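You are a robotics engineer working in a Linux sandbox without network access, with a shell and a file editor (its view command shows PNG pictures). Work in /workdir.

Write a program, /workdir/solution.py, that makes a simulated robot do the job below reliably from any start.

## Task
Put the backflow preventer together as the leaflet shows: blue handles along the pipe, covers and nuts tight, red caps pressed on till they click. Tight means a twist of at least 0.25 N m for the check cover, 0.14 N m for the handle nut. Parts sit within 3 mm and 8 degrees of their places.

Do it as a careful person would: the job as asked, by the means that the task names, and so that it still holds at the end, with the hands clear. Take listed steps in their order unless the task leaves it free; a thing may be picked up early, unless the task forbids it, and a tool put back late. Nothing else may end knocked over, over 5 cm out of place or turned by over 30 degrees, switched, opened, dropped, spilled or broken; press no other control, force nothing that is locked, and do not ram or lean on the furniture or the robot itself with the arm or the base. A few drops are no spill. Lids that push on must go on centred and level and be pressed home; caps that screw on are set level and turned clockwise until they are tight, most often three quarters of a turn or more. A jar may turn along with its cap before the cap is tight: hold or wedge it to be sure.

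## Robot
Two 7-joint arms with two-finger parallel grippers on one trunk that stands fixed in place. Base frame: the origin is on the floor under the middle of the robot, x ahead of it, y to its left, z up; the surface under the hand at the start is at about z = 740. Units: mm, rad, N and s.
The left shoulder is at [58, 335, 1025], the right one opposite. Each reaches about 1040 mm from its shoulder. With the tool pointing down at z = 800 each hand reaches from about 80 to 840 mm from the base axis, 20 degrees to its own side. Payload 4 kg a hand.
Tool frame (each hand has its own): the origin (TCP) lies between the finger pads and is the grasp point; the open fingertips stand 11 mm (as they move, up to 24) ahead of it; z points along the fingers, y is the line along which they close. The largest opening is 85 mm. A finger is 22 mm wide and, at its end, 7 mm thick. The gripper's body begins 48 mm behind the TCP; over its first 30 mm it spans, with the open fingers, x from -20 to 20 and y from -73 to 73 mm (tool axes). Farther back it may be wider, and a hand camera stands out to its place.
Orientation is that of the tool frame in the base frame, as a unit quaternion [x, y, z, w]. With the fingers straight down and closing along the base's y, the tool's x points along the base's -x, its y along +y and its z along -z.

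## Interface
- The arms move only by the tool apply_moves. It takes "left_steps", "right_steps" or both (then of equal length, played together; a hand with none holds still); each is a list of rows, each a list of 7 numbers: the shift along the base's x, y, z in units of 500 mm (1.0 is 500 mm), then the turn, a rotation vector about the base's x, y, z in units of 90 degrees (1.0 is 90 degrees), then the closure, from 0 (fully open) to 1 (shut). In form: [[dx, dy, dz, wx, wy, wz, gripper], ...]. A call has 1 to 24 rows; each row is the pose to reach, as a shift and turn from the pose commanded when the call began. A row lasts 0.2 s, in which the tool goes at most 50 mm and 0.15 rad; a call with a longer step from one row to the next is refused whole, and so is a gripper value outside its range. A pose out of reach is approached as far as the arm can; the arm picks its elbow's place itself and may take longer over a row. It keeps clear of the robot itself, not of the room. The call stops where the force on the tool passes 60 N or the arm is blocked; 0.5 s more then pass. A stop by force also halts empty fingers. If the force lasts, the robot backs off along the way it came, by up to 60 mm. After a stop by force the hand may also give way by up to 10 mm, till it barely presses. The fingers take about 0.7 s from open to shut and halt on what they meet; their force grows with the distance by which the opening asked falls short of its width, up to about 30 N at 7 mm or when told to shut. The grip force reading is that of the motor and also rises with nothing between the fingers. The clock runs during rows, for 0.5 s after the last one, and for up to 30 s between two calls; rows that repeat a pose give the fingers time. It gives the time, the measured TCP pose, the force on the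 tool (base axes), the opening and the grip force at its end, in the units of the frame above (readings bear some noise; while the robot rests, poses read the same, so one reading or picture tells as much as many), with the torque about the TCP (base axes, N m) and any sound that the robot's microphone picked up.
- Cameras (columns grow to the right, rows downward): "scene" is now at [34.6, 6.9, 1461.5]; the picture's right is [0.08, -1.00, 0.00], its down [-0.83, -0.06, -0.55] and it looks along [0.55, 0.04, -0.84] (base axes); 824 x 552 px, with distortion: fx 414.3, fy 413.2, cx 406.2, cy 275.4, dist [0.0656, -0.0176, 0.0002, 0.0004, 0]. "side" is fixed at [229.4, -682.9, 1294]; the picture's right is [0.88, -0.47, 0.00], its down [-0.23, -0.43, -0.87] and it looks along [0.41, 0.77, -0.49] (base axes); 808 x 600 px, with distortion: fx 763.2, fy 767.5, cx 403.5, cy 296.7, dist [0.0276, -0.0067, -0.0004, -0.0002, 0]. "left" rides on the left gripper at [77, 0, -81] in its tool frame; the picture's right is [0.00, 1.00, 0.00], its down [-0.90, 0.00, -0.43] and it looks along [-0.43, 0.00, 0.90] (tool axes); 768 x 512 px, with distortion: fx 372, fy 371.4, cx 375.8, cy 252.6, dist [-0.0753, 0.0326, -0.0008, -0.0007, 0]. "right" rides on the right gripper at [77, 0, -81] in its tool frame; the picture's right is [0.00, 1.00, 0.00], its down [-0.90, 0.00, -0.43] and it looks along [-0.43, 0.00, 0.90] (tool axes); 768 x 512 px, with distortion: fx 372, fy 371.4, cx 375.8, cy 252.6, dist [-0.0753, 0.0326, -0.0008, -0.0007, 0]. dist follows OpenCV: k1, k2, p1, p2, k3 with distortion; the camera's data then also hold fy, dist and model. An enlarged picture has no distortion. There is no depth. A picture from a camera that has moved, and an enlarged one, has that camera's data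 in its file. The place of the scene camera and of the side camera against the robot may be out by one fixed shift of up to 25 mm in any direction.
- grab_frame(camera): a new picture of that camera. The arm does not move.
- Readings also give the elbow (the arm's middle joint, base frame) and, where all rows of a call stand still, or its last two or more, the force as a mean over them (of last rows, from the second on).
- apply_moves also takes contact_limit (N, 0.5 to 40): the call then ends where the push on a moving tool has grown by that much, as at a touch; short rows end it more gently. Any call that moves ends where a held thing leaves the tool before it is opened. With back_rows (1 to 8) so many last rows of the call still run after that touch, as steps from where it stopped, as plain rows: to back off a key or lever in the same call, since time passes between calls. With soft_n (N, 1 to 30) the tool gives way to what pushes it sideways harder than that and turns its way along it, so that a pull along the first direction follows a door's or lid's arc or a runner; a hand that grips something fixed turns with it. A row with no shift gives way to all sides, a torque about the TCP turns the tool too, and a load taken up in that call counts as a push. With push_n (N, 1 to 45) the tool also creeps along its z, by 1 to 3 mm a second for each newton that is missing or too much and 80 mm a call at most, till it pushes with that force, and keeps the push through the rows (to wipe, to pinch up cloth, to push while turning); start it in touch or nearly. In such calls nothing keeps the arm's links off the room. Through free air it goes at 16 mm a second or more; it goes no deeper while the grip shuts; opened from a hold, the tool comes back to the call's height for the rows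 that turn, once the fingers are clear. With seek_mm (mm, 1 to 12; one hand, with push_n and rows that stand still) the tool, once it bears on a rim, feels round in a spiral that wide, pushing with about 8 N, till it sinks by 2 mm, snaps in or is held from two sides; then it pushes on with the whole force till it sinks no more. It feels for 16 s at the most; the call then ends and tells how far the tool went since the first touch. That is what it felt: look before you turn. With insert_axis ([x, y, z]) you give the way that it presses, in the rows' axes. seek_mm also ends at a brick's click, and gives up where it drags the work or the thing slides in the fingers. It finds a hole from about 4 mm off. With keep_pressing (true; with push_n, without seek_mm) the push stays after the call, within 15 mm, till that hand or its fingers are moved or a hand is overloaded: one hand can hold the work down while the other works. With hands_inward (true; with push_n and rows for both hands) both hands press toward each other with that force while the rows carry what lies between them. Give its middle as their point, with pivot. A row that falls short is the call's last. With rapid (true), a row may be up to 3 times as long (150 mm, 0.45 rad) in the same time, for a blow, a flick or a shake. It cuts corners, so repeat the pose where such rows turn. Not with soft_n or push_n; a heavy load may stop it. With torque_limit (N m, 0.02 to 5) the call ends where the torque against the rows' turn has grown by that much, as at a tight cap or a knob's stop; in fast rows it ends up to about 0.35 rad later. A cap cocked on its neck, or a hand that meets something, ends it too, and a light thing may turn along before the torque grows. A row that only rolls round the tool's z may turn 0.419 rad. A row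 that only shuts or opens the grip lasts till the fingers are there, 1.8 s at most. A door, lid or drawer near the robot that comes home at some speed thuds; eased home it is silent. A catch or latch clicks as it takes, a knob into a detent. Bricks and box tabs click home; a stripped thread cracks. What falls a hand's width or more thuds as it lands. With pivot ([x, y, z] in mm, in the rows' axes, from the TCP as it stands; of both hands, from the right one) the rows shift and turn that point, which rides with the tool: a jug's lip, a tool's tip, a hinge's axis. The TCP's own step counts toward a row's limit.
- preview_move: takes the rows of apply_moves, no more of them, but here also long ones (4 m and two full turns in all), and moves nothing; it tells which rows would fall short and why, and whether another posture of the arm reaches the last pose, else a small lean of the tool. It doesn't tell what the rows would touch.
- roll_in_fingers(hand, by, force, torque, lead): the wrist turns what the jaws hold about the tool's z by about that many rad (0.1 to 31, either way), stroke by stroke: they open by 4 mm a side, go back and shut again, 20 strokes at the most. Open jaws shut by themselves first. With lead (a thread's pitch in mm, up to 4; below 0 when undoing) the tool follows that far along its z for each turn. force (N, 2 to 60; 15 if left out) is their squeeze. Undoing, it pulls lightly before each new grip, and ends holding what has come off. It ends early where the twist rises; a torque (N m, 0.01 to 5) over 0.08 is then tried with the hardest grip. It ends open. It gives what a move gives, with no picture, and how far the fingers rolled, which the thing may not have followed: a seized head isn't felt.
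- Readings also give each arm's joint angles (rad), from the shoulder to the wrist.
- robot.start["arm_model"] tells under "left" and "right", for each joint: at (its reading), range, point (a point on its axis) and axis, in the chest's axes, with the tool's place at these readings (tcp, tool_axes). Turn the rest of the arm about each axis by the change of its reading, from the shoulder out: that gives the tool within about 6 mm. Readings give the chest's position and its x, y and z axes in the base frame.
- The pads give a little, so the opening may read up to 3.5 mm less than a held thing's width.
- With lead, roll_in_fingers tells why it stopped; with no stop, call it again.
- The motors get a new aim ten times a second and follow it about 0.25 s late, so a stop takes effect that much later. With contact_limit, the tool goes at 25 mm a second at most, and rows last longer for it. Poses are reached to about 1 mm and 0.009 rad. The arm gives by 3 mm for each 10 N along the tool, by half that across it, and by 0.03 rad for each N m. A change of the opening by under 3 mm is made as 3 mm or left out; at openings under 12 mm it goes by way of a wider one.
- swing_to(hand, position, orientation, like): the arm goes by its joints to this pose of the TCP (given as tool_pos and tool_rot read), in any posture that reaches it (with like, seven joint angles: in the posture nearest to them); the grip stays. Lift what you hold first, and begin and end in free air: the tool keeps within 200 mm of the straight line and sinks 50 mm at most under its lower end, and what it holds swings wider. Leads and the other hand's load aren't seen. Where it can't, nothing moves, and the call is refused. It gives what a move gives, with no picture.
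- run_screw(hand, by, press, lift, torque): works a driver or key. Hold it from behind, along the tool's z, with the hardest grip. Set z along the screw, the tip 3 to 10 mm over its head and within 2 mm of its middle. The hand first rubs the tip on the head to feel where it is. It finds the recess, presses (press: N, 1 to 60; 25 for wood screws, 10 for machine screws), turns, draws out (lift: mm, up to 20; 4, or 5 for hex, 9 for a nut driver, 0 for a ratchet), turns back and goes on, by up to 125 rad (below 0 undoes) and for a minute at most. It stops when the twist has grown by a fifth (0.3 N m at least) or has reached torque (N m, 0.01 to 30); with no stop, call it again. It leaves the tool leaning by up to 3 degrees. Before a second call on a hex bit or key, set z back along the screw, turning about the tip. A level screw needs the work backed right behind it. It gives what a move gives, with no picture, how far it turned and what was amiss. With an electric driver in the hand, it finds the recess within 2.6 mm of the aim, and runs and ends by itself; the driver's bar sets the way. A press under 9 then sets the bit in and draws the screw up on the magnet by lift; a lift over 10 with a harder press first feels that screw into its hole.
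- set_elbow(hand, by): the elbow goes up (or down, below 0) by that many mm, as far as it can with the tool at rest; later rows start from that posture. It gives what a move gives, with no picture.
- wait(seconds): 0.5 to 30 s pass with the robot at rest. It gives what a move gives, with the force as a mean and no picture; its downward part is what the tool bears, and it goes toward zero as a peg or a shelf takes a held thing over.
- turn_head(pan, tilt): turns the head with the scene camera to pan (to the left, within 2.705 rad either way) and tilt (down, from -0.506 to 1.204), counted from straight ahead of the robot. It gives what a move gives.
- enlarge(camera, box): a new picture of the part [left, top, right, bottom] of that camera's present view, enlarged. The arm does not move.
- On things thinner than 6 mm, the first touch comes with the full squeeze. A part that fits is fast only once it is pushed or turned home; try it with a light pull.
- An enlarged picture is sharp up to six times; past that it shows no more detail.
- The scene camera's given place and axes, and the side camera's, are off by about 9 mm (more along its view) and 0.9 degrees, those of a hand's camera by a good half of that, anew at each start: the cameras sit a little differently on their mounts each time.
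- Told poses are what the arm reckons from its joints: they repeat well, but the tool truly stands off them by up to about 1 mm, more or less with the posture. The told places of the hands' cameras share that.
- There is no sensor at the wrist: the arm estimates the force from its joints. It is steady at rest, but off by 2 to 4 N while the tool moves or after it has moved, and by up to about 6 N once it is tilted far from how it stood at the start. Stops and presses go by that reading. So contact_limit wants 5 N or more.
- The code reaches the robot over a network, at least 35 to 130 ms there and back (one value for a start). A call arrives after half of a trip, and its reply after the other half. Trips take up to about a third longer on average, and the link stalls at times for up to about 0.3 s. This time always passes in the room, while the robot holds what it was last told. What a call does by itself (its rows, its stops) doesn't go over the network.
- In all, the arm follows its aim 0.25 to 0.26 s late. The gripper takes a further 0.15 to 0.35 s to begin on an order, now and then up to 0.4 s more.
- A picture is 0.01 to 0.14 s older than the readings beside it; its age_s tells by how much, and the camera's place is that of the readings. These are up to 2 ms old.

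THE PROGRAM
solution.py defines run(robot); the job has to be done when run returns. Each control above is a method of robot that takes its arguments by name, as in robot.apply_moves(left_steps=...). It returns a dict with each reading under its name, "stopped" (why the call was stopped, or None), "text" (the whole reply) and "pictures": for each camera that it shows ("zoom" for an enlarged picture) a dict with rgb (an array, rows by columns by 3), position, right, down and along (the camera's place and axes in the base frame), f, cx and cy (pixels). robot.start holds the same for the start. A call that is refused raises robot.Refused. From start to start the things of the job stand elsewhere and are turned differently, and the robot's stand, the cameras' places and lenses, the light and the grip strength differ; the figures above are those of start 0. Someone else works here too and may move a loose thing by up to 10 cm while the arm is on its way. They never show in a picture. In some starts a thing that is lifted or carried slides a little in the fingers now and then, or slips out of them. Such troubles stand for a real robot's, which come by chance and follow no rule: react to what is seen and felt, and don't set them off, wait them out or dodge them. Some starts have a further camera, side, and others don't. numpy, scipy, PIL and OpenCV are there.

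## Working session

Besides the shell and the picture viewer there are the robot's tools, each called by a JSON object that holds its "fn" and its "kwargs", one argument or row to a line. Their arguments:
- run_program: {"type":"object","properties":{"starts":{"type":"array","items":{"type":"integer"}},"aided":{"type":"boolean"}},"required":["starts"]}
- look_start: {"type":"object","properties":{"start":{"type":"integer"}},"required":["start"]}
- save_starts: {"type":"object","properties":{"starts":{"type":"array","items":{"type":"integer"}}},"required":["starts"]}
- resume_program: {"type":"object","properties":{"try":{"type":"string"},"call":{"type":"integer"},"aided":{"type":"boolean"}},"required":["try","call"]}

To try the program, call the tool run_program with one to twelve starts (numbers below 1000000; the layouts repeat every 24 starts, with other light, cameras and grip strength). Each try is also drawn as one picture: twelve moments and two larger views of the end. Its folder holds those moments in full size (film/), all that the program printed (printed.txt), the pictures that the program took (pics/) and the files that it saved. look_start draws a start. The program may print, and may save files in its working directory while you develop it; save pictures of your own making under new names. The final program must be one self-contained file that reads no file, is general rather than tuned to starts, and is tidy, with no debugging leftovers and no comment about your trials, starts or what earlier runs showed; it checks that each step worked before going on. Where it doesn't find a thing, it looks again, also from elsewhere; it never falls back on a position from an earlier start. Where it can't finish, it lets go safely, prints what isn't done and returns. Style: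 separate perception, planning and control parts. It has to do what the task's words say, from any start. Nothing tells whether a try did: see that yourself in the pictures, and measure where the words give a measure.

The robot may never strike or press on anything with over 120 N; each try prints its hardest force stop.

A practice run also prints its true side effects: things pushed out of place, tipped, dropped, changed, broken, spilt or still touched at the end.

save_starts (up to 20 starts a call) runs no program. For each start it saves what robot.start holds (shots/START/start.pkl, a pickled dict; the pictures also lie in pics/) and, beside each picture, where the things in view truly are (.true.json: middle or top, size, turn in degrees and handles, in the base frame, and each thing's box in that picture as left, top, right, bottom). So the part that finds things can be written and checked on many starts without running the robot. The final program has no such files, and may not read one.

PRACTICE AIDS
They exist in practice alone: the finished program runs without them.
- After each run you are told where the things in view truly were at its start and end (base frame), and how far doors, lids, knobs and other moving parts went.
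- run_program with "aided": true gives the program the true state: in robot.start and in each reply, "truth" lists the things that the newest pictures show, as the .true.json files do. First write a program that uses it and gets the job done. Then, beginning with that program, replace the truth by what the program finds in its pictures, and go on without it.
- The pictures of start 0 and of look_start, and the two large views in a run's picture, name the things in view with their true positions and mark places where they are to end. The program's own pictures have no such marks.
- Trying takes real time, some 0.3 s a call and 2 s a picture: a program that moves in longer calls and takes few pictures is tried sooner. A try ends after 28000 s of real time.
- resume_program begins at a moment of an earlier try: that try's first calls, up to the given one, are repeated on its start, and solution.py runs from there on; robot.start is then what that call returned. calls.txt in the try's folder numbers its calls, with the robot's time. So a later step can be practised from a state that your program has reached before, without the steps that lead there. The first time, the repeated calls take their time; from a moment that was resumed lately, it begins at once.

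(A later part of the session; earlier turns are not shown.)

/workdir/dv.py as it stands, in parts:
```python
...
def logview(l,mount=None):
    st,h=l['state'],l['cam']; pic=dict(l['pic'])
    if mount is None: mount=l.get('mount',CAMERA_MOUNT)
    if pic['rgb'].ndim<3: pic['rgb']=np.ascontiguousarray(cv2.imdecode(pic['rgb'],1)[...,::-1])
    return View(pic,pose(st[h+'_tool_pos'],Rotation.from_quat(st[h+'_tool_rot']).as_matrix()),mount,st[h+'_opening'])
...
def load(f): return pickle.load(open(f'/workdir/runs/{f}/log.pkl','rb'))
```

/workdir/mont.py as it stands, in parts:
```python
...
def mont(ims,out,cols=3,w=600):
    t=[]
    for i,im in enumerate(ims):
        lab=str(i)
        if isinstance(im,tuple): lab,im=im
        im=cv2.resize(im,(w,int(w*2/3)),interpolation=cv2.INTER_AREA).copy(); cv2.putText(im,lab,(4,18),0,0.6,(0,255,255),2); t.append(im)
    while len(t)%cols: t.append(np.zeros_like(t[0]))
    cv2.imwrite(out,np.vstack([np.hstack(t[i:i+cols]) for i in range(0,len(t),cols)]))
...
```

```bash
cd /workdir && cat xl3.py e9.py e10.py dv.py mont.py
```

```text
np.set_printoptions(precision=2, suppress=True, linewidth=160)
def station(target,yaw,dist,elev=64.5,up=0.1):
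    R=turn(yaw*UP)@turn(-Y*np.radians(elev-64.5))@DOWN
    M=R@CAMERA_MOUNT[:3,:3]
    return pose(np.array(target,float)-M@unit(np.array([0,-up,1.]))*dist-R@CAMERA_MOUNT[:3,3],R)
def go(H,goal,z=900):
    a=H.aim; top=max(z,a[2,3],goal[2,3]) if length((a[:3,3]-goal[:3,3])[:2])>60 else max(a[2,3],goal[2,3])
    H.move(shifted(a,(max(min(top,z),a[2,3])-a[2,3])*UP),shifted(goal,(max(min(top,z),goal[2,3])-goal[2,3])*UP),goal)
def mid(H,p): return H.reach.azimuth(np.array(p))+np.pi
def park(H): go(H,pose([330,430 if H.side=='left' else -430,1000],tool_rot(np.pi)))
SPEC={'cap':(CAP,16.8,4,66,55,16),'seat':(SEAT,36,23,83,61.1,31),'poppet':(POPPET,9,33,87,61,46.4),'spring':(SPRING,15.5,22,107.5,71.5,33),'gasket':(GASKET,45.3,.3,92,83,3.5),'cover':(COVER,31.6,27,100,75,38.3),'handle':(HANDLE,17.8,2,89,67.8,11),'nut':(NUT,13.1,1.2,89,79,6.5)}
def begin(robot):
    link=Link(robot); L=Hand(link,'left'); R=Hand(link,'right')
    global N; N,th=STARTS[round(robot.start['left_tool_pos'][0])]
    park(R)
    b=[t for t in th if t['name'].startswith('back')][0]
    B=pose([*b['centre'][:2],740],turn(np.radians(b['yaw'])*UP))
    H=L; TAG[0]='body'
    go(H,station(apply(B,[0,0,50]),0,250)); B=fit_shape(BODY,B,[H.picture()],[5,5,.1,.001,.001,.03],[8,5,2,1,.5],mount_doubt=[3,3,8,.006,.006,.006]).pose; say('body',B[:3,3])
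    yaw=heading(B[:3,0])+np.pi/2; yaw+=np.pi*round((mid(H,B[:3,3])-yaw)/np.pi)
    H.asked=72; go(H,pose(apply(B,[0,0,125]),tool_rot(yaw))); H.feel(-42*UP,8,4); H.grip(0)
    held=inverse(H.pose)@B; z0=H.pose[2,3]; d=np.array({9:(500,10),18:(480,80),23:(470,110),3:(480,140)}[N]+(740,))-B[:3,3]
    H.move(shifted(H.aim,5*UP),rapid=False); H.move(shifted(H.aim,d+unit(d)*14),step=2.5,rapid=False)
    H.aim=pose(H.pose[:3,3]*[1,1,0]+z0*UP-unit(d)*2,H.aim[:3,:3]); H.link.call('apply_moves',left_steps=[[*(-unit(d)*16-5*UP)/500,0,0,0,1]]*3); H.aim=H.pose
    D=H.pose@held; D=pose([*D[:2,3],740],turn(heading(D[:3,0])*UP)); say('slid',D[:3,3])
    H.grip(72); H.move(shifted(H.aim,70*UP)); H.grip(85); park(H)
    H=R; TAG[0]='calib'; V=[]
    for dy,el in ((-2.3,64.5),(-1.2,50),(0,75),(1.2,50),(2.3,64.5)):
        go(H,station(apply(D,[0,0,60]),mid(H,D[:3,3])+dy,200,el)); V+=[H.picture(),H.close_up(apply(D,[0,0,60]),130)]
    r=fit_shape(BODY,D,V[::2],[15,15,2,.003,.003,.1],[20,14,9,5,3,2],mount_doubt=[4,4,8,.01,.01,.01])
    for v in V: v.mount=CAMERA_MOUNT@nudged(np.eye(4),r.mount_error)
    r=fit_shape(BODY,r.pose,V,[5,5,2,.002,.002,.1],[4,2,1,.6,.4],mount_doubt=[4,4,8,.01,.01,.01])
    say('calib',r.pose[:3,3],np.degrees(rotvec_of(r.pose[:3,:3]@D[:3,:3].T)),r.match,r.mount_error[:3],np.degrees(r.mount_error[3:]))
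    H.mount=V[0].mount@nudged(np.eye(4),r.mount_error); say('mount',(inverse(CAMERA_MOUNT)@H.mount)[:3,3],np.degrees(rotvec_of((inverse(CAMERA_MOUNT)@H.mount)[:3,:3])))
    return link,H,r.pose,th
def pick(H,th,name,G=None):
    kind,w,zt,entry,final,h=SPEC[name]; TAG[0]=name; say('=====',name)
    if G is None:
        t=[t for t in th if t['name'].endswith(name) and t['centre'][1]<50][0]
        G=pose(np.array(t['centre'])-h/2*UP,turn(np.radians(t['yaw'])*UP))
    if name=='gasket': zt={9:-2,18:-3,23:-4,3:-5}[N]
    c=apply(G,[0,0,h/2]); m=mid(H,c); V=[]; H.asked=85
    for dy in (1.7,3.0):
        go(H,station(c,m+dy,190)); V.append(H.close_up(c,75))
    r=fit_shape(kind.shape,G,V,[2,2,.1 if name=='spring' else 2,.003,.003,.03],[4,2.5,1.5,.8,.4]); say('fit',r.pose[:3,3],r.pose[:3,3]-G[:3,3],r.match); G=pose(r.pose[:3,3],turn(heading(r.pose[:3,0])*UP))
    y0=heading(G[:3,0]); op=w+14
    cands=[y0+np.pi*k for k in (0,1)] if name=='handle' else [y0+np.pi/6+k*np.pi/3 for k in range(6)] if name in('cover','nut') else [m+k*np.pi/6 for k in range(12)]
    def clear(y):
        return min(min(length((c+s*(op/2+7)*level(y+np.pi/2)-t['centre'])[:2])-t['size'][0]/2 for s in (1,-1)) for t in th if length(np.array(t['centre'])-c)>8 and t['size'][0]<100)
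    yaw=max(cands,key=lambda y:min(clear(y),30)-3*abs(abs(wrap(y-m))-2))
    g=pose(G[:3,3]+(zt+fingertip(w))*UP,tool_rot(yaw))
    H.asked=op; go(H,shifted(g,(h-zt+12)*UP)); H.move(g,step=6); H.close_up(c,75)
    H.grip(w-{'gasket':{9:5,18:4,23:5,3:3}[N],'spring':3}.get(name,8)); H.close_up(c,75)
    g=H.pose; H.move(shifted(H.aim,25*UP),step=3); H.close_up(c+25*UP,75)
    return inverse(g)@G
def hover(H,B,name,spot,held,gap=6):
    kind,w,zt,entry,final,h=SPEC[name]
    P=apply(B,[*spot,entry+gap]); m=mid(H,P)
    yaw=heading(B[:3,0])+np.pi/2*(name!='handle'); yaw+=np.pi*round((m+.8-yaw)/np.pi)
    go(H,pose(P-tool_rot(yaw)@held[:3,3],tool_rot(yaw)),930)
    for k in range(2):
        T=H.pose; z=H.close_up(apply(T@held,[0,0,0]),90); wide=H.picture()
        z0=View.__new__(View); z0.__dict__.update(z.__dict__); z0.tool=np.eye(4)
        r=fit_shape(kind.shape,held,[z0],[1.5,.5,.7,.01,.03,.02] if name!='spring' else [.1,.1,.1,.001,.001,.001],[2,1,.6,.3],stance=0)
        say('held',r.pose[:3,3]-held[:3,3],np.degrees(rotvec_of(r.pose[:3,:3]@held[:3,:3].T)),r.match)
        rb=fit_shape(BODY,B,[wide,z],[2,2,1,.002,.002,.01],[2,1,.6,.4],hiders=[(kind.shape,T@r.pose)],stance=0)
        say('body',rb.pose[:3,3]-B[:3,3],rb.match)
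        d=apply(rb.pose,[*spot,0])-apply(T@r.pose,[0,0,0]); d[2]=0; say('correct',d)
        LOG[-1]['fits']=LOG[-2]['fits']=[(name,T@r.pose),('body',rb.pose)]
        H.move(shifted(H.aim,d))
    return r.pose,rb.pose
def height(H,B,held): return apply(inverse(B)@H.pose@held,[0,0,0])
def leave(H,B,name,spot):
    H.grip(SPEC[name][1]+10); H.move(shifted(H.aim,30*UP),step=8); H.grip(85); H.close_up(apply(B,[*spot,80]),90)
def press(H,B,spot,top,op,force):
    H.asked=op; go(H,pose(apply(B,[*spot,top+fingertip(op)+12]),H.aim[:3,:3])); H.feel(-25*UP,5)
    say('touch',apply(inverse(B),H.pose[:3,3])-fingertip(op)*UP)
    for f in force:
        H.play([H.aim]*6,push_n=f); say('pushed',f,apply(inverse(B),H.pose[:3,3])-fingertip(op)*UP)
    H.move(shifted(H.aim,40*UP)); H.grip(85); H.close_up(apply(B,[*spot,80]),90)
def run(robot):
  try:
    link,H,B,th=begin(robot)
    near=lambda spots:min(spots,key=lambda s:length(apply(B,[*s,0])-H.reach.shoulder))
    nut=[t for t in th if t['name'].endswith('nut') and t['centre'][1]<50][0]['centre']
    for name,spot in [(n,near(CHAMBERS)) for n in ('seat','poppet','spring','gasket','cover')]+[(n,near(STEMS)) for n in ('handle','nut')]:
      try:
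        G=None
        if name=='cap':
            p=np.array(nut)+[-30,30,0]; go(H,station(p,0,260)); v=H.picture(); f=v.rgb.astype(int)
            n,lab,st,ce=cv2.connectedComponentsWithStats(((f[...,0]>2.3*f[...,1])&(f[...,0]>90)).astype(np.uint8))
            ps=[v.on_level(c,757) for c,s in zip(ce[1:],st[1:]) if 200<s[4]<1500]; say('caps',ps)
            G=pose(min(ps,key=lambda q:length(q-p))-8*UP)
        held=pick(H,th,name,G); held,B=hover(H,B,name,spot,held)
        kind,w,zt,entry,final,h=SPEC[name]
        H.feel(-(entry+6-final+2)*UP,6,2); say('got',height(H,B,held)-[*spot,0]); H.close_up(apply(B,[*spot,80]),90)
        if name in('cover','nut'):
            H.play([H.aim]*5,push_n=6); say('got',height(H,B,held)-[*spot,0])
            for k in range(4):
                rep=H.use('roll_in_fingers',by=15.0,force=25,torque=0.42 if name=='cover' else 0.24,lead=1.9 if name=='cover' else {9:1.25,18:1.4,23:1.5,3:1.6}[N])
                say('got',height(H,B,held)-[*spot,0]); H.close_up(apply(B,[*spot,80]),90)
                if 'torque asked' in rep['text']: break
        elif name not in('spring','gasket'):
            H.play([H.aim]*5,push_n=10); say('got',height(H,B,held)-[*spot,0])
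        leave(H,B,name,spot)
        if name=='cap': press(H,B,spot,82,0,[10,20,30,45])
      except Setback as e: say('SETBACK',e); H.grip(min(H.opening+10,85)); H.move(shifted(H.aim,60*UP))
    park(H)
  except Exception: import traceback; say(traceback.format_exc()); print("EXC")
  finally: save()
def run(robot):
  try:
    link=Link(robot); L=Hand(link,'left'); H=Hand(link,'right')
    N,th=STARTS[round(robot.start['left_tool_pos'][0])]
    t=[t for t in th if t['name'].endswith('gasket') and t['centre'][1]<50][0]
    c0=np.array(t['centre'],float); m=mid(H,c0); out=level(np.radians(130))
    def shot(): H.close_up(apply(H.pose,[0,0,20]),75)
    def where(name='gasket'):
        r=link.call('grab_frame',camera='right'); t=[t for t in r['truth'] if t['name'].endswith(name) and t['centre'][1]<100][0]
        return np.array(t['centre'],float),t['tilt']
    def soft(*a,**k):
        try: H.move(*a,**k)
        except Setback as e: say(e)
    def pinch(c,out,roll,z,a):
        r=np.radians(roll)
        R=tool_rot(heading(out)+np.pi/2,np.cross(UP,out)*r); ax=out*np.cos(r)-UP*np.sin(r)
        w=8*np.cos(r)+3.9*np.sin(r)
        edge=c*[1,1,0]+out*(14.6-1.2*np.tan(r))+z*UP
        g=pose(edge+ax*w/2-R[:,2]*fingertip(w),R)
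        H.asked=15; go(H,shifted(g,-25*R[:,2])); H.grip(15); soft(g,step=6,rapid=False); shot()
        H.grip(a); f0=(H.opening,float(H.reading('finger_force')),float(H.force[2])); shot(); g=H.aim
        rep=H.play([shifted(H.aim,2*j*UP) for j in (1,2,3,4,6,8,10,10,10)]); shot()
        c1,t1=where(); ok=c1[2]>770
        if ok:
            soft(shifted(H.aim,(peg-c1)*[1,1,0])); soft(shifted(H.aim,(762.5-c1[2])*UP),step=4,rapid=False)
        H.grip(13); soft(shifted(H.aim,-25*R[:,2])); c2,tilt=where()
        say('TRIAL',roll,z,a,'f0',f0,'OK' if ok else 'LOST',c1-c,t1,'->',c2-c0,tilt)
        return c2,tilt
    c=peg=c0; tilt=0
    if N in(3,23):
        P=[(26,-1),(26,-2),(15,-1),(0,-1),(35,-1.5),(15,-2),(0,-2),(26,-1.5),(20,-1.5),(20,-.8),(10,-1.5),(26,-1)]
        for roll,dz in P:
            c,tilt=pinch(c,out,roll,761.9+dz,2)
            if tilt>3:
                c,tilt=pinch(c,unit((peg-c)*[1,1,0]),0,762.2,2)
                if tilt>3: break
            peg=c
    else:
        for a,dx,dz,n in [(43.5,5,3.5,5),(43.5,5,3.5,2),(42.5,5,3.5,5),(44,5,4,5),(43,4,3,5),(43,6,4,3),(42,5,3.5,3),(43.5,5,3.5,5)]:
            R=tool_rot(heading(out)); g=pose([*c[:2],758.6+fingertip(45)],R)
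            H.asked=54; go(H,shifted(g,12*UP)); H.grip(54); H.move(g,step=6); H.grip(a)
            H.play([shifted(H.aim,(dx*-out+dz*UP)*min(j/n,1)) for j in range(1,n+3)]); shot()
            H.grip(54); soft(shifted(H.aim,15*UP)); c,tilt=where(); say('TRIAL raise',a,dx,dz,n,c-peg,tilt)
            if tilt>3:
                c,tilt=pinch(c,unit((peg-c)*[1,1,0]),0,762.3,2)
                if tilt>3: break
            peg=c
  except Exception: import traceback; say(traceback.format_exc()); print("EXC")
  finally: save()
"""development helpers (new core)"""
import pickle, sys, glob, json, time, os
os.environ['OPENBLAS_NUM_THREADS']='1'
import numpy as np, cv2
from mont import mont
for f in sorted(glob.glob('/workdir/src/[1-9]*.py')): exec(compile(open(f).read(),f,'exec'))
np.set_printoptions(precision=2, suppress=True, linewidth=170)
def logview(l,mount=None):
    st,h=l['state'],l['cam']; pic=dict(l['pic'])
    if mount is None: mount=l.get('mount',CAMERA_MOUNT)
    if pic['rgb'].ndim<3: pic['rgb']=np.ascontiguousarray(cv2.imdecode(pic['rgb'],1)[...,::-1])
    return View(pic,pose(st[h+'_tool_pos'],Rotation.from_quat(st[h+'_tool_rot']).as_matrix()),mount,st[h+'_opening'])
def draw(view,items,scale=1,spacing=5,crop=False):
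    im=cv2.resize(view.rgb[...,::-1],None,fx=scale,fy=scale,interpolation=cv2.INTER_CUBIC)
    for k,(shape,T) in enumerate(items):
        e,s=shape.outline(apply(inverse(T),view.pose[:3,3]),spacing/view.focal[0]/scale)
        P=apply(T,shape.on_edges(e,s)[0]); P=P[apply(inverse(view.pose),P)[:,2]>5]
        for u in (view.project(P)+.5)*scale-.5:
            if abs(u).max()<5000: cv2.circle(im,tuple(int(round(v*16)) for v in u),10,[(0,255,0),(255,0,255),(0,255,255),(255,255,0)][k%4],-1,cv2.LINE_AA,4)
    if crop:
        c=view.project(apply(items[0][1],items[0][0].vertices))*scale; lo,hi=c.min(0),c.max(0); m=(lo+hi)/2; r=max((hi-lo)[1],(hi-lo)[0]/1.5)*.58*crop
        im=cv2.warpAffine(im,np.array([[1,0,-m[0]+1.5*r],[0,1,-m[1]+r]])*(150/r),(450,300),flags=cv2.INTER_CUBIC)
    return im
def load(f): return pickle.load(open(f'/workdir/runs/{f}/log.pkl','rb'))
import sys, cv2, numpy as np, glob
def mont(ims,out,cols=3,w=600):
    t=[]
    for i,im in enumerate(ims):
        lab=str(i)
        if isinstance(im,tuple): lab,im=im
        im=cv2.resize(im,(w,int(w*2/3)),interpolation=cv2.INTER_AREA).copy(); cv2.putText(im,lab,(4,18),0,0.6,(0,255,255),2); t.append(im)
    while len(t)%cols: t.append(np.zeros_like(t[0]))
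    cv2.imwrite(out,np.vstack([np.hstack(t[i:i+cols]) for i in range(0,len(t),cols)]))
if __name__=='__main__':
    fs=sys.argv[4:]
    mont([(f.split('/')[-1][:-4],cv2.imread(f)) for f in fs],sys.argv[1],int(sys.argv[2]),int(sys.argv[3]))
```

```bash
cd /workdir && cat tune.py parts_data.py fit2.py truth.py starts.py; ls runs; ls shots/0 shots/0/pics; python3 -c "
import json;d=json.load(open('shots/0/pics/000_scene.true.json'));print(json.dumps(d)[:2500])"
```

```text
from parts_data import *
def handle(L=29,w=6.9,r=3.2,hub=9.8,W=9,h=10,hole=4.25,c=.8,w0=8.7):
    def ring(quarter, z):
        half = quarter + [(-x, y) for x, y in quarter[::-1]]
        return [(side * x, side * y, z) for side in (1, -1) for x, y in half]
    def rim(i): return [(L-i,w-r),(L-.13*r-.87*i,w-.5*r-.5*i),(L-.5*r-.5*i,w-.13*r-.87*i),(L-r,w-i),(hub+.01,w0-i),(hub,W)]
    ho=[(hole,1),(hole,2),(hole,3),(hole,hole),(hole-.1,hole),(2,hole)]
    return skin([ring(ho,0),ring(rim(c),0),ring(rim(0),c),ring(rim(0),h-c),ring(rim(c),h),ring(ho,h)])
def nut(f=13.0,h=6.5,r=4.3):
    def outer(z): return [f/2/np.cos(wrap(k*np.pi/12,np.pi/3))*level(k*np.pi/12)+z*UP for k in range(24)]
    return skin([circle(r,0,24),outer(0),outer(h),circle(r,h,24)])
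def poppet(R=14.4,z0=5.5,z1=10.5,z2=11,r=4.5,h=46.4,c=1.2): return lathe([(0,0),(7,0),(8.4,1.5),(8.4,z0-1),(R-1,z0-1),(R,z0),(R,z1),(r,z2),(r,h-c),(r-c,h),(0,h)],32)
def gasket(R=22.65,r=18.3,h=4,c=.5): return lathe([(r+c,0),(R,0),(R,h),(r+c,h),(r,h-c),(r,c)],36)
def cap(R=8.4,h=16,c=1.25): return lathe([(0, 11), (5.1, 11), (5.1, 1), (6.1, 0), (R, 0), (R, h-c), (R-c, h), (0, h)])
def seat(R=18,h=30.9,r=14.9,c=1,b=4.9,q=8.9,e=1): return lathe([(q,0),(R-e,0),(R,e),(R,h),(r+c,h),(r,h-c),(r,b),(q+1,b),(q,b-1)],36)
def cover(R=27,a=17,r1=20,b=21.5,r2=13,c=25,f=31.6,h=38.3): return lathe([(0,18),(23.4,18),(23.4,0),(R,0),(R,a),(r1,b),(r2,c),(0,c)],36)+hexagon(f,21,h,np.pi/6)
def spring(R=7.7,r=6,h=33): return lathe([(r,0),(R,0),(R,h),(r,h)])
if __name__=='__main__':
  for name in sys.argv[1:]:
    fn=globals()[name]; p=np.array(fn.__defaults__,float); S=sets(name)
    G=[fit_shape(fn(*p),g,V,[2,2,2,.003,.003,.03],[3,2,1,.5,.3]).pose for r,g,V in S]
    def ev(p):
        s=fn(*p); F=[fit_shape(s,g,V,[2,2,2,.002,.002,.03],[.6,.3]) for g,(r,_,V) in zip(G,S)]
        return np.mean([f.match for f in F]),F
    best,F=ev(p); print(name,'start',round(best,3))
    for step in (.4,.2,.2,.1):
        for i in range(len(p)):
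            for sg in (1,-1):
                while True:
                    q=p.copy(); q[i]+=sg*step; m,F2=ev(q)
                    if m>best+.002 and abs(q[i]-fn.__defaults__[i])<2.1 and q[i]>.05: best,p,F=m,q,F2; G=[f.pose for f in F]
                    else: break
    print(name,dict(zip(fn.__code__.co_varnames,np.round(p,2).tolist())),[round(f.match,2) for f in F],'z',[round(f.pose[2,3],1) for f in F],flush=True)
from dv import *

def truth(n): 
    import json
    return json.load(open(f'/workdir/shots/{n}/pics/000_scene.true.json'))
H={'cap':16,'seat':31,'poppet':46.4,'spring':33,'gasket':4,'cover':38.3,'handle':11,'nut':6.5}
def sets(name,runs=('012_start18','014_start9','014_start18','014_start23','014_start3')):
    out=[]
    for r in runs:
        L=[l for l in load(r) if l['tag']==name]
        if len(L)<3: continue
        th=truth(int(r.split('start')[1])); th=th['things'] if isinstance(th,dict) else th
        V=[logview(l) for l in L[:3]]
        if name=='cap':
            G=pose(V[0].on_level(V[0].centre,757)-8*UP); V=[logview(l) for l in L[1:4]]; G=pose(V[2].tool[:3,3]-28.3*UP)
        else:
            t=[t for t in th if t['name'].endswith(name) and t['centre'][1]<50][0]
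            G=pose(np.array(t['centre'])-H[name]/2*UP,turn(np.radians(t['yaw'])*UP))
        out.append((r,G,V))
    return out
from dev import *
from functools import lru_cache
def skin(rings,closed=True):
    rings=np.asarray(rings,float); ring=np.arange(rings.size//3).reshape(rings.shape[:2]); up=np.roll(ring,-1,0)
    f=np.stack([ring,np.roll(ring,-1,1),np.roll(up,-1,1),up],-1)
    return Shape(rings.reshape(-1,3),(f if closed else f[:-1]).reshape(-1,4))
def fitp(name,pics,T0s,P,mk,fixed,sched,free=(5,5,5,.1,.1,.1),camsd=.7):
    V=[DView(p) for p in pics]; names=list(P); n=len(P)
    @lru_cache(100)
    def b(vals): return mk(type('p',(),dict(zip(names,vals))))
    build=lambda x:b(tuple(x[:n]))
    cam=lambda x,i:nudged(V[i].pose,np.r_[x[n+6+3*i:n+9+3*i],0,0,0])@nudged(np.eye(4),np.r_[x[-3:],0,0,0])
    best=None
    for T0 in T0s:
        place=lambda x,i:inverse(cam(x,i))@nudged(T0,x[n:n+6])
        x=np.r_[list(P.values()),np.zeros(9+3*len(V))]
        prior=np.r_[np.full(n,.01),free,np.full(3*len(V),camsd),1.5,1.5,1.5]
        x,_=general_fit(V,build,place,x,prior,[(30,12),(30,6),(20,4),(16,3),(10,2),(6,1.5)],spacing=4,verbose=False,x0=x.copy())
        sc=0
        for i,v in enumerate(V):
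            M=place(x,i); sh=build(x); e,s=sh.outline(inverse(M)[:3,3],4/v.f[0]); Pp,Tn=sh.on_edges(e,s); uv=v.px(apply(M,Pp)); t=unit(v.px(apply(M,Pp+Tn*.01))-uv)
            pos,st=peaks(v,uv,t[:,::-1]*[1,-1],4); sc+=np.mean(np.max(st**2/(st**2+36)*np.exp(-pos**2/4),1))/len(V)
        if best is None or sc>best[0]: best=(sc,T0,x)
    sc,T0,x=best; print('score',sc)
    place=lambda x,i:inverse(cam(x,i))@nudged(T0,x[n:n+6])
    prior[:n]=[.01 if k in fixed else 1. for k in names]
    x0=x.copy(); x0[n:]=0
    x,_=general_fit(V,build,place,x,prior,sched,spacing=4,verbose=False,x0=x0)
    T=nudged(T0,x[n:n+6])
    print(name,{k:round(float(v),2) for k,v in zip(names,x)},T[:3,3],T[:3,2],x[-3:])
    out=[]
    for i,v in enumerate(V):
        v.pose=cam(x,i); im=draw(v,build(x),T,spacing=6)
        c=v.px(apply(inverse(v.pose)@T,build(x).vertices)); lo,hi=c.min(0),c.max(0); m=(lo+hi)/2; r=max((hi-lo)[1],(hi-lo)[0]/1.5)*.58
        out.append((name,cv2.warpAffine(im,np.array([[1,0,-m[0]+1.5*r],[0,1,-m[1]+r]])*(150/r),(450,300),flags=cv2.INTER_CUBIC)))
    return out
S=[(8,2),(6,1.5),(5,1),(4,1)]
g=lambda f,ids:[pickle.load(open(f'runs/{f}/log.pkl','rb'))[i]['pic'] for i in ids]
def at(c,R,h): return pose(np.array(c)-R[:,2]*h/2,R)
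def handle(p):
    q=[(p.l,p.e),(p.l-p.c*.3,p.w1-p.c*.3),(p.l-p.c,p.w1),(p.hub,p.w)]
    k=[(p.s,p.s/2),(p.s,p.s),(p.s*2/3,p.s),(p.s/3,p.s)]
    ring=lambda q,z:[(x,y,z) for x,y in q+[(-x,y) for x,y in q[::-1]]+[(-x,-y) for x,y in q]+[(x,-y) for x,y in q[::-1]]]
    return skin([ring(k,0),ring(q,0),ring(q,p.h),ring(k,p.h)])
HP=dict(l=29,e=3.5,c=3,w1=6.8,hub=10,w=9,s=4.2,h=11)
o=[]
o+=fitp('handle',g('007_start4',[0,1,4]),[at((674,603,749),turn(a*UP)@turn(X*np.pi/2),11) for a in (0,.05,-.05)],HP,handle,['l'],S)
def cap(p): return lathe([(0,p.d),(p.ri,p.d),(p.ri,p.ci),(p.ri+p.ci,0),(p.r,0),(p.r,p.h-p.c),(p.r-p.c2,p.h),(0,p.h)],32)
o+=fitp('cap',g('007_start19',[0,1]),[at((673,228,748.5),swing(UP,level(a)),16) for a in np.arange(12)*np.pi/6],dict(d=11,ri=5,ci=1.2,r=8.5,h=16,c=1.5,c2=1.5),cap,['d','h'],S)
def poppet(p): return lathe([(0,0),(p.b-p.bc,0),(p.b,p.bc2),(p.b,p.z0),(p.r-p.c,p.z0),(p.r,p.z0+p.c),(p.r,p.z1),(p.s,p.z1),(p.s,p.h-p.sc),(p.s-p.sc,p.h),(0,p.h)],48)
o+=fitp('poppet',g('008_start16',[0,1,2]),[at((603,140,750),swing(UP,unit(level(a)-.27*UP)),46) for a in np.radians(np.arange(-125,-90,4))],dict(b=8.4,bc=1.5,bc2=1.5,z0=5,r=14.4,c=1,z1=10.5,s=4.45,h=46.4,sc=1.2),poppet,['r'],S)
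def spring(p):
    t=np.linspace(0,1,8*14+1)*p.n
    z=np.interp(t,[0,p.t1,p.n-p.t1,p.n],[p.z0,p.z0+p.z1,33-p.z0-p.z1,33-p.z0])
    rad=np.stack([np.cos(2*np.pi*t),np.sin(2*np.pi*t),0*t],1); a=np.arange(14)*2*np.pi/14
    return skin((rad*p.R+z[:,None]*UP)[:,None]+p.w*(rad[:,None]*np.cos(a)[None,:,None]-UP*np.sin(a)[None,:,None]),False)
if len(sys.argv)>1: o+=fitp('spring',g('008_start16',[3,4,5]),[at((587,455,747.7),swing(UP,level(b))@turn(a*UP),33) for a in np.arange(6)*np.pi/3 for b in eval(sys.argv[1])],dict(n=7.5,t1=.75,z0=.8,z1=1.2,R=6.9,w=.85),spring,[],S)
mont(o,'tmp/a.png',4,450)
import json,glob,sys
def things(s):
    th={}
    for f in glob.glob(f'/workdir/shots/{s%24}/pics/*.true.json'):
        for t in json.load(open(f))['things']: th[(t['name'],tuple(t['centre']))]=t
    return list(th.values())
if __name__=='__main__':
    for s in sys.argv[1:]:
        print(s,'; '.join('%s %d,%d,%d y%d%s'%(t['name'].split()[-1][:4],*t['centre'],t['yaw'],' t%d'%t['tilt'] if t['tilt'] else '') for t in sorted(things(int(s)),key=lambda t:(t['centre'][1]>100,t['name']))))
import pickle,truth,sys
d={round(pickle.load(open(f'shots/{s}/start.pkl','rb'))['left_tool_pos'][0]):(s,[{k:t[k] for k in('name','centre','yaw','size','tilt')} for t in truth.things(s)]) for s in map(int,sys.argv[1:])}
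assert len(d)==len(sys.argv)-1
open('tmp/starts.py','w').write('STARTS=%r\n'%d)
003_start0
004_start0
005_start0
006_start0
007_start0
007_start16
007_start19
007_start4
008_start0
008_start16
009_start18
009_start23
009_start9
010_start18
010_start23
010_start9
011_start15
011_start21
011_start4
011_start8
012_start18
012_start23
012_start3
012_start9
013_start18
013_start23
013_start3
013_start9
014_start18
014_start23
014_start3
014_start9
015_start18
015_start23
015_start3
015_start9
016_start18
016_start23
016_start3
016_start9
017_start18
017_start23
018_start3
018_start9
019_start3
019_start9
020_start3
020_start9
021_start3
021_start9
shots/0:
pics
start.pkl

shots/0/pics:
000_left.json
000_left.png
000_left.true.json
000_right.json
000_right.png
000_right.true.json
000_scene.json
000_scene.png
000_scene.true.json
000_side.json
000_side.png
000_side.true.json
{"time_s": 0.0, "things": [{"name": "backflow preventer", "centre": [610.0, 91.0, 785.0], "size": [320.0, 120.0, 89.0], "yaw": -29.0, "tilt": 0, "foot_top_z": [740.0, 829.0], "box": [324, 167, 450, 295]}, {"name": "check seat", "centre": [568.0, 498.0, 764.0], "size": [36.0, 36.0, 31.0], "yaw": 109.0, "tilt": 0, "foot_top_z": [749.0, 780.0], "box": [187, 217, 211, 239]}, {"name": "check poppet", "centre": [516.0, 315.0, 763.0], "size": [29.0, 29.0, 46.0], "yaw": 71.0, "tilt": 0, "foot_top_z": [740.0, 786.0], "box": [274, 245, 288, 264]}, {"name": "check spring", "centre": [434.0, 358.0, 756.0], "size": [16.0, 15.0, 33.0], "yaw": 89.0, "tilt": 0, "foot_top_z": [740.0, 773.0], "box": [242, 279, 255, 295]}, {"name": "cover gasket", "centre": [665.0, 330.0, 761.0], "size": [45.0, 45.0, 4.0], "yaw": -90.0, "tilt": 0, "foot_top_z": [759.0, 763.0], "box": [279, 193, 299, 210]}, {"name": "tee handle", "centre": [669.0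, 538.0, 752.0], "size": [58.0, 18.0, 11.0], "yaw": -149.0, "tilt": 20, "foot_top_z": [739.0, 765.0], "box": [194, 188, 206, 206]}, {"name": "check seat", "centre": [595.0, -150.0, 765.0], "size": [36.0, 36.0, 31.0], "yaw": -90.0, "tilt": 0, "foot_top_z": [749.0, 780.0], "box": [492, 225, 512, 248]}, {"name": "check poppet", "centre": [595.0, -220.0, 776.0], "size": [29.0, 29.0, 46.0], "yaw": -90.0, "tilt": 0, "foot_top_z": [753.0, 799.0], "box": [527, 227, 542, 246]}, {"name": "check spring", "centre": [478.0, -208.0, 756.0], "size": [16.0, 15.0, 33.0], "yaw": -13.0, "tilt": 0, "foot_top_z": [740.0, 773.0], "box": [528, 279, 540, 294]}, {"name": "cover gasket", "centre": [665.0, -150.0, 761.0], "size": [45.0, 45.0, 4.0], "yaw": -90.0, "tilt": 0, "foot_top_z": [759.0, 763.0], "box": [490, 205, 511, 222]}, {"name": "tee handle", "centre": [810.0, -99.0, 752.0], "size": [58.0, 18.0, 11.0], "yaw": 104.0, "tilt": 13, "foot_top_z": [740.0, 764.0], "box": [463, 164, 488, 177]}, {"name": "check cover", "centre": [665.0, 405.0, 768.0], "size": [54.0, 54.0, 38.0], "yaw": -90.0, "tilt": 0, "foot_top_z": [749.0, 787.0], "box": [243, 185, 270, 212]}, {"name": "handle nut", "centre": [730.0, 480.0, 760.0], "size": [13.0, 15.0, 6.0], "yaw": -90.0, "tilt": 0, "foot_top_z": [757.0, 763.0], "box": [228, 174, 235, 180]}, {"name": "test cock cap", "centre": [738.0, 320.0, 757.0], "size": [17.0, 17.0, 16.0], "yaw": -106.0, "tilt": 0, "foot_top_z": [749.0, 765.0], "box": [296, 175, 304, 185]}, {"name": "check cover", "centre": [665.0, -225.0, 769.0], "size": [54.0, 54.0, 
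```

View /workdir/start0/pics/000_scene.png

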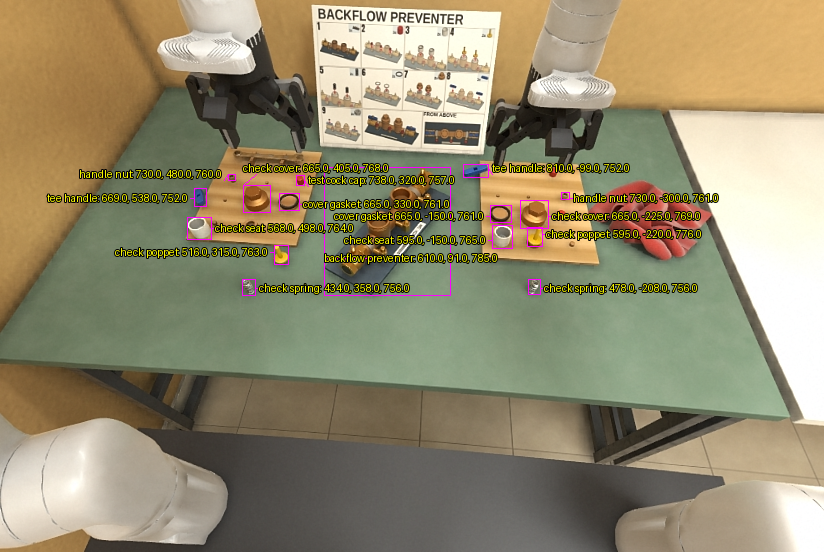

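```bash
cd /workdir && python3 truth.py $(seq 0 23) | cut -c1-420
```

```text
0 prev 610,91,785 y-29; cove 665,-225,769 y-90; popp 595,-220,776 y-90; seat 595,-150,765 y-90; spri 478,-208,756 y-13; gask 665,-150,761 y-90; nut 730,-300,761 y-90; hand 810,-99,752 y104 t13; cove 665,405,768 y-90; popp 516,315,763 y71; seat 568,498,764 y109; spri 434,358,756 y89; gask 665,330,761 y-90; nut 730,480,760 y-90; hand 669,538,752 y-149 t20; cap 738,320,757 y-106
1 prev 551,56,785 y-20; cove 615,-275,769 y-90; popp 545,-270,776 y-90; seat 545,-200,765 y-90; spri 335,-210,756 y142; gask 615,-200,761 y-90; nut 680,-350,761 y-90; hand 730,-177,755 y100; cove 622,362,768 y-91; popp 580,430,772 y-175; seat 396,406,755 y119; spri 394,234,756 y176; gask 621,287,761 y-91; nut 689,435,760 y-91; hand 624,437,754 y-91; cap 707,480,757 y-104
2 cove 648,-130,769 y12; popp 546,-68,772 y68; seat 534,7,760 y-47 t18; spri 430,-8,756 y-77; gask 615,-50,761 y-90; nut 680,-200,761 y-90; hand 735,-117,755 y-139; prev 643,199,785 y151; cove 614,496,768 y-91; popp 435,570,750 y77 t105; seat 483,434,760 y169 t19; spri 575,643,756 y-81; gask 613,421,761 y-91; nut 681,570,760 y-91; hand 616,571,754 y-91; cap 670,529,757 y36
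3 cove 665,-175,769 y-90; popp 568,-184,772 y22; seat 595,-100,765 y-90; spri 484,-67,756 y81; gask 665,-100,761 y-90; nut 730,-250,761 y-90; hand 665,-250,755 y-90; prev 615,162,785 y5; cove 669,483,768 y-90; popp 503,499,750 y-103 t105; seat 448,352,755 y137; spri 559,549,765 y46; gask 669,408,761 y-90; nut 734,558,760 y-90; hand 669,558,754 y-90; cap 710,332,748 y86
4 cove 598,-210,769 y29; popp 530,-7,750 y48 t105; seat 545,-100,765 y-90; spri 463,-143,756 y121; gask 615,-100,761 y-90; nut 680,-250,761 y-90; hand 682,-128,755 y129; prev 635,207,785 y4; cove 625,483,768 y-160; popp 457,382,763 y-54; seat 519,423,764 y44; spri 498,317,747 y-5 t90; gask 615,380,761 y-90; nut 680,530,760 y-90; hand 674,603,749 y1 t90; cap 709,444,757 y-110
5 prev 693,24,785 y-96; cove 615,-275,769 y-90; popp 545,-270,776 y-90; seat 545,-200,765 y-90; spri 488,-383,756 y-83; gask 615,-200,761 y-90; nut 680,-350,761 y-90; hand 715,-211,755 y83; cove 586,388,768 y-90; popp 453,406,763 y83; seat 423,238,755 y136; spri 515,423,765 y-179; gask 587,313,761 y-90; nut 651,463,760 y-90; hand 666,307,754 y-127; cap 681,358,757 y-163
6 prev 595,32,785 y33; cove 615,-275,769 y-90; popp 545,-270,776 y-90; seat 555,-214,765 y177; spri 356,-378,756 y-156; gask 615,-200,761 y-90; nut 680,-350,761 y-90; hand 740,-235,755 y168; cove 615,355,768 y-90; popp 473,536,750 y-101 t105; seat 418,236,755 y-27; spri 522,310,765 y161; gask 615,280,761 y-90; nut 680,430,760 y-90; hand 697,494,752 y95 t12; cap 689,282,757 y67
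7 prev 628,-47,785 y172; cove 615,-375,769 y-90; popp 545,-370,776 y-90; seat 545,-300,765 y-90; spri 556,-424,766 y46; gask 615,-300,761 y-90; nut 680,-450,761 y-90; hand 751,-320,755 y-92; cove 615,286,768 y-17; popp 448,148,763 y143; seat 474,260,755 y-180; spri 504,199,765 y148; gask 615,180,761 y-90; nut 680,330,760 y-90; hand 646,387,750 y-1 t44; cap 711,349,757 y-122
8 cove 615,-125,769 y-90; popp 545,-120,776 y-90; seat 538,5,760 y18 t19; spri 369,-73,756 y171; gask 615,-50,761 y-90; nut 680,-200,761 y-90; hand 687,-167,755 y-177; prev 621,202,785 y-87; cove 684,504,768 y-1; popp 446,359,750 y-81 t105; seat 483,447,760 y-121 t18; spri 573,553,765 y-72; gask 615,430,761 y-90; nut 680,580,760 y-90; hand 615,580,754 y-90; cap 654,618,757 y-54
9 prev 675,13,785 y173; cove 665,-275,769 y-90; popp 595,-270,776 y-90; seat 596,-165,765 y0; spri 460,-305,756 y-5; gask 665,-200,761 y-90; nut 730,-350,761 y-90; hand 665,-350,755 y-90; cove 662,384,768 y71; popp 570,251,772 y-101; seat 541,361,761 y108 t24; spri 452,334,756 y-172; gask 675,279,761 y-85; nut 726,435,760 y-85; hand 646,486,753 y77 t14; cap 781,253,757 y171
10 cove 615,-175,769 y-90; popp 537,-199,772 y178; seat 525,-108,765 y-7; spri 578,-268,766 y105; gask 615,-100,761 y-90; nut 680,-250,761 y-90; hand 745,-235,755 y81; prev 553,201,785 y-167; cove 615,455,768 y-90; popp 572,522,772 y-95; seat 373,335,755 y1; spri 485,346,756 y-122; gask 615,380,761 y-90; nut 680,530,760 y-90; hand 642,525,754 y-111; cap 709,567,757 y134
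11 prev 610,-42,785 y28; cove 665,-325,769 y-90; popp 574,-351,772 y151; seat 593,-215,765 y-148; spri 541,-412,756 y133; gask 665,-250,761 y-90; nut 730,-400,761 y-90; hand 807,-333,755 y-71; cove 664,308,768 y-91; popp 585,270,772 y52; seat 479,212,755 y25; spri 584,169,747 y-1 t90; gask 663,233,761 y-91; nut 730,383,760 y-91; hand 635,406,754 y54; cap 746,265,757 y139
12 prev 598,28,785 y27; cove 601,-310,768 y-99; popp 541,-313,776 y-85; seat 532,-204,764 y-115; spri 516,-398,765 y-37; gask 604,-236,761 y-85; nut 683,-379,760 y-85; hand 707,-321,754 y166; cove 615,305,768 y-90; popp 507,214,772 y-61; seat 375,339,755 y54; spri 488,443,756 y-97; gask 615,230,761 y-90; nut 680,380,760 y-90; hand 668,443,751 y-128 t14; cap 675,205,757 y139
13 prev 584,-58,785 y144; cove 613,-365,768 y-90; popp 534,-330,772 y-3; seat 540,-250,764 y2; spri 504,-388,765 y-46; gask 614,-289,761 y-91; nut 677,-440,760 y-90; hand 758,-299,754 y-60; cove 595,302,768 y-118; popp 550,169,772 y155; seat 342,327,755 y137; spri 479,249,756 y22; gask 624,191,761 y-88; nut 683,343,760 y-88; hand 767,126,745 y-16; cap 610,375,757 y-151
14 prev 552,17,785 y-9; cove 608,-296,769 y75; popp 537,-300,772 y-173; seat 524,-151,762 y80 t29; spri 405,-234,756 y166; gask 615,-200,761 y-90; nut 680,-350,761 y-90; hand 692,-185,755 y-50; cove 605,365,768 y-86; popp 440,366,750 y85 t105; seat 542,315,764 y-169; spri 514,226,747 y12 t90; gask 609,290,761 y-87; nut 665,444,760 y-86; hand 600,440,754 y-86; cap 709,226,748 y-75
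15 prev 662,-14,785 y-2; cove 715,-275,769 y-90; popp 645,-270,776 y-90; seat 636,-151,762 y121 t29; spri 550,-201,756 y-38; gask 715,-200,761 y-90; nut 780,-350,761 y-90; hand 715,-350,755 y-90; cove 709,377,768 y-90; popp 621,304,772 y90; seat 545,234,755 y65; spri 660,397,765 y-5; gask 709,302,761 y-90; nut 774,452,760 y-90; hand 709,452,754 y-90; cap 845,491,757 y-174
16 prev 670,-11,785 y155; cove 665,-325,769 y-90; popp 595,-320,776 y-90; seat 603,-221,765 y-32; spri 536,-407,756 y176; gask 665,-250,761 y-90; nut 730,-400,761 y-90; hand 791,-417,755 y0; cove 665,305,768 y-90; popp 603,140,750 y-18 t105; seat 409,224,755 y-106; spri 587,455,747 y7 t90; gask 665,230,761 y-90; nut 730,380,760 y-90; hand 730,235,754 y108; cap 720,442,748 y32
17 prev 627,42,785 y40; cove 665,-275,769 y-90; popp 595,-270,776 y-90; seat 572,-210,765 y108; spri 551,-139,747 y-174 t90; gask 665,-200,761 y-90; nut 730,-350,761 y-90; hand 794,-282,755 y166; cove 665,355,768 y-90; popp 518,444,763 y10; seat 455,364,755 y169; spri 575,285,765 y49; gask 665,280,761 y-90; nut 730,430,760 y-90; hand 685,425,754 y-94; cap 768,378,757 y-88
18 prev 558,93,785 y-168; cove 615,-275,769 y-90; popp 545,-270,776 y-90; seat 526,-204,765 y82; spri 487,-267,756 y-133; gask 615,-200,761 y-90; nut 680,-350,761 y-90; hand 615,-350,755 y-90; cove 619,479,767 y123 t18; popp 460,410,763 y-5; seat 493,468,761 y-89 t23; spri 391,295,756 y-50; gask 616,271,761 y-91; nut 682,420,760 y-90; hand 742,495,745 y152; cap 716,300,757 y33
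19 prev 591,38,785 y-71; cove 615,-275,769 y-90; popp 545,-270,776 y-90; seat 545,-200,765 y-90; spri 516,-379,766 y-53; gask 615,-200,761 y-90; nut 680,-350,761 y-90; hand 753,-288,755 y-47; cove 615,355,768 y-90; popp 570,429,772 y8; seat 423,235,755 y-10; spri 487,437,756 y-115; gask 615,280,761 y-90; nut 680,430,760 y-90; hand 615,430,754 y-90; cap 673,228,749 y-175 t90
20 cove 595,-153,768 y-94; popp 525,-143,776 y-94; seat 530,-73,764 y-94; spri 510,-251,765 y-107; gask 600,-78,761 y-94; nut 654,-232,760 y-94; hand 734,-168,754 y-122; prev 623,169,785 y152; cove 601,528,768 y171; popp 459,410,763 y107; seat 528,406,764 y-126; spri 468,486,756 y102; gask 624,394,761 y-91; nut 692,542,760 y-91; hand 714,389,754 y86; cap 691,491,757 y113
21 prev 570,-78,785 y154; cove 615,-375,769 y-90; popp 560,-345,773 y-115 t15; seat 543,-279,765 y166; spri 580,-459,766 y141; gask 615,-300,761 y-90; nut 680,-450,761 y-90; hand 615,-450,755 y-90; cove 615,255,768 y-90; popp 543,157,772 y148; seat 441,140,755 y-106; spri 492,374,756 y173; gask 615,180,761 y-90; nut 680,330,760 y-90; hand 615,330,754 y-90; cap 695,211,757 y89
22 prev 649,-11,785 y33; cove 659,-313,768 y-91; popp 570,-177,763 y10 t41; seat 587,-253,764 y-132; spri 483,-225,756 y-147; gask 660,-238,761 y-91; nut 722,-390,760 y-91; hand 775,-345,754 y125; cove 665,305,768 y-90; popp 498,286,763 y122; seat 541,356,762 y-17 t29; spri 527,428,747 y-92 t90; gask 665,230,761 y-90; nut 730,380,760 y-90; hand 711,445,751 y-38 t14; cap 732,347,757 y-116
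23 cove 615,-175,769 y-90; popp 545,-170,776 y-90; seat 546,-70,765 y-10; spri 575,-271,766 y142; gask 615,-100,761 y-90; nut 680,-250,761 y-90; hand 615,-250,755 y-90; prev 609,132,785 y-145; cove 613,490,768 y30; popp 473,549,763 y-10; seat 506,376,764 y125; spri 578,557,765 y148; gask 615,380,761 y-90; nut 680,530,760 y-90; hand 663,386,754 y-91; cap 711,406,757 y174
```

```bash
cd /workdir && rm -f tmp/a.png; python3 - <<'E'
from dv import *
L=[l for l in load('011_start4') if l['tag']=='survey']
print(len(L)); 
for l in L: print(l['cam'],l['box'],l['state'][l['cam']+'_tool_pos'])
mont([logview(l).rgb[...,::-1] for l in L if l['box'] is None],'tmp/a.png',3,600)
E
nproc; free -m
```

```text
24
right None [420.0, -329.6, 1029.9]
right [0, 30, 384, 286] [420.0, -329.6, 1029.9]
right [384, 30, 768, 286] [420.0, -329.6, 1029.9]
right None [620.1, -330.6, 1029.6]
right [0, 30, 384, 286] [620.1, -330.6, 1029.6]
right [384, 30, 768, 286] [620.1, -330.6, 1029.6]
right None [619.7, -59.9, 1029.8]
right [0, 30, 384, 286] [619.7, -59.9, 1029.8]
right [384, 30, 768, 286] [619.7, -59.9, 1029.8]
right None [419.7, -60.0, 1029.7]
right [0, 30, 384, 286] [419.7, -60.0, 1029.7]
right [384, 30, 768, 286] [419.7, -60.0, 1029.7]
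left None [419.9, 479.6, 1029.8]
left [0, 30, 384, 286] [419.9, 479.6, 1029.8]
left [384, 30, 768, 286] [419.9, 479.6, 1029.8]
left None [620.3, 479.8, 1029.1]
left [0, 30, 384, 286] [620.3, 479.8, 1029.1]
left [384, 30, 768, 286] [620.3, 479.8, 1029.1]
left None [620.1, 209.6, 1030.0]
left [0, 30, 384, 286] [620.1, 209.6, 1030.0]
left [384, 30, 768, 286] [620.1, 209.6, 1030.0]
left None [419.9, 210.7, 1029.9]
left [0, 30, 384, 286] [419.9, 210.7, 1029.9]
left [384, 30, 768, 286] [419.9, 210.7, 1029.9]
2
               total        used        free      shared  buff/cache   available
Mem:            3984         346        3565          13         295        3638
Swap:              0           0           0
```

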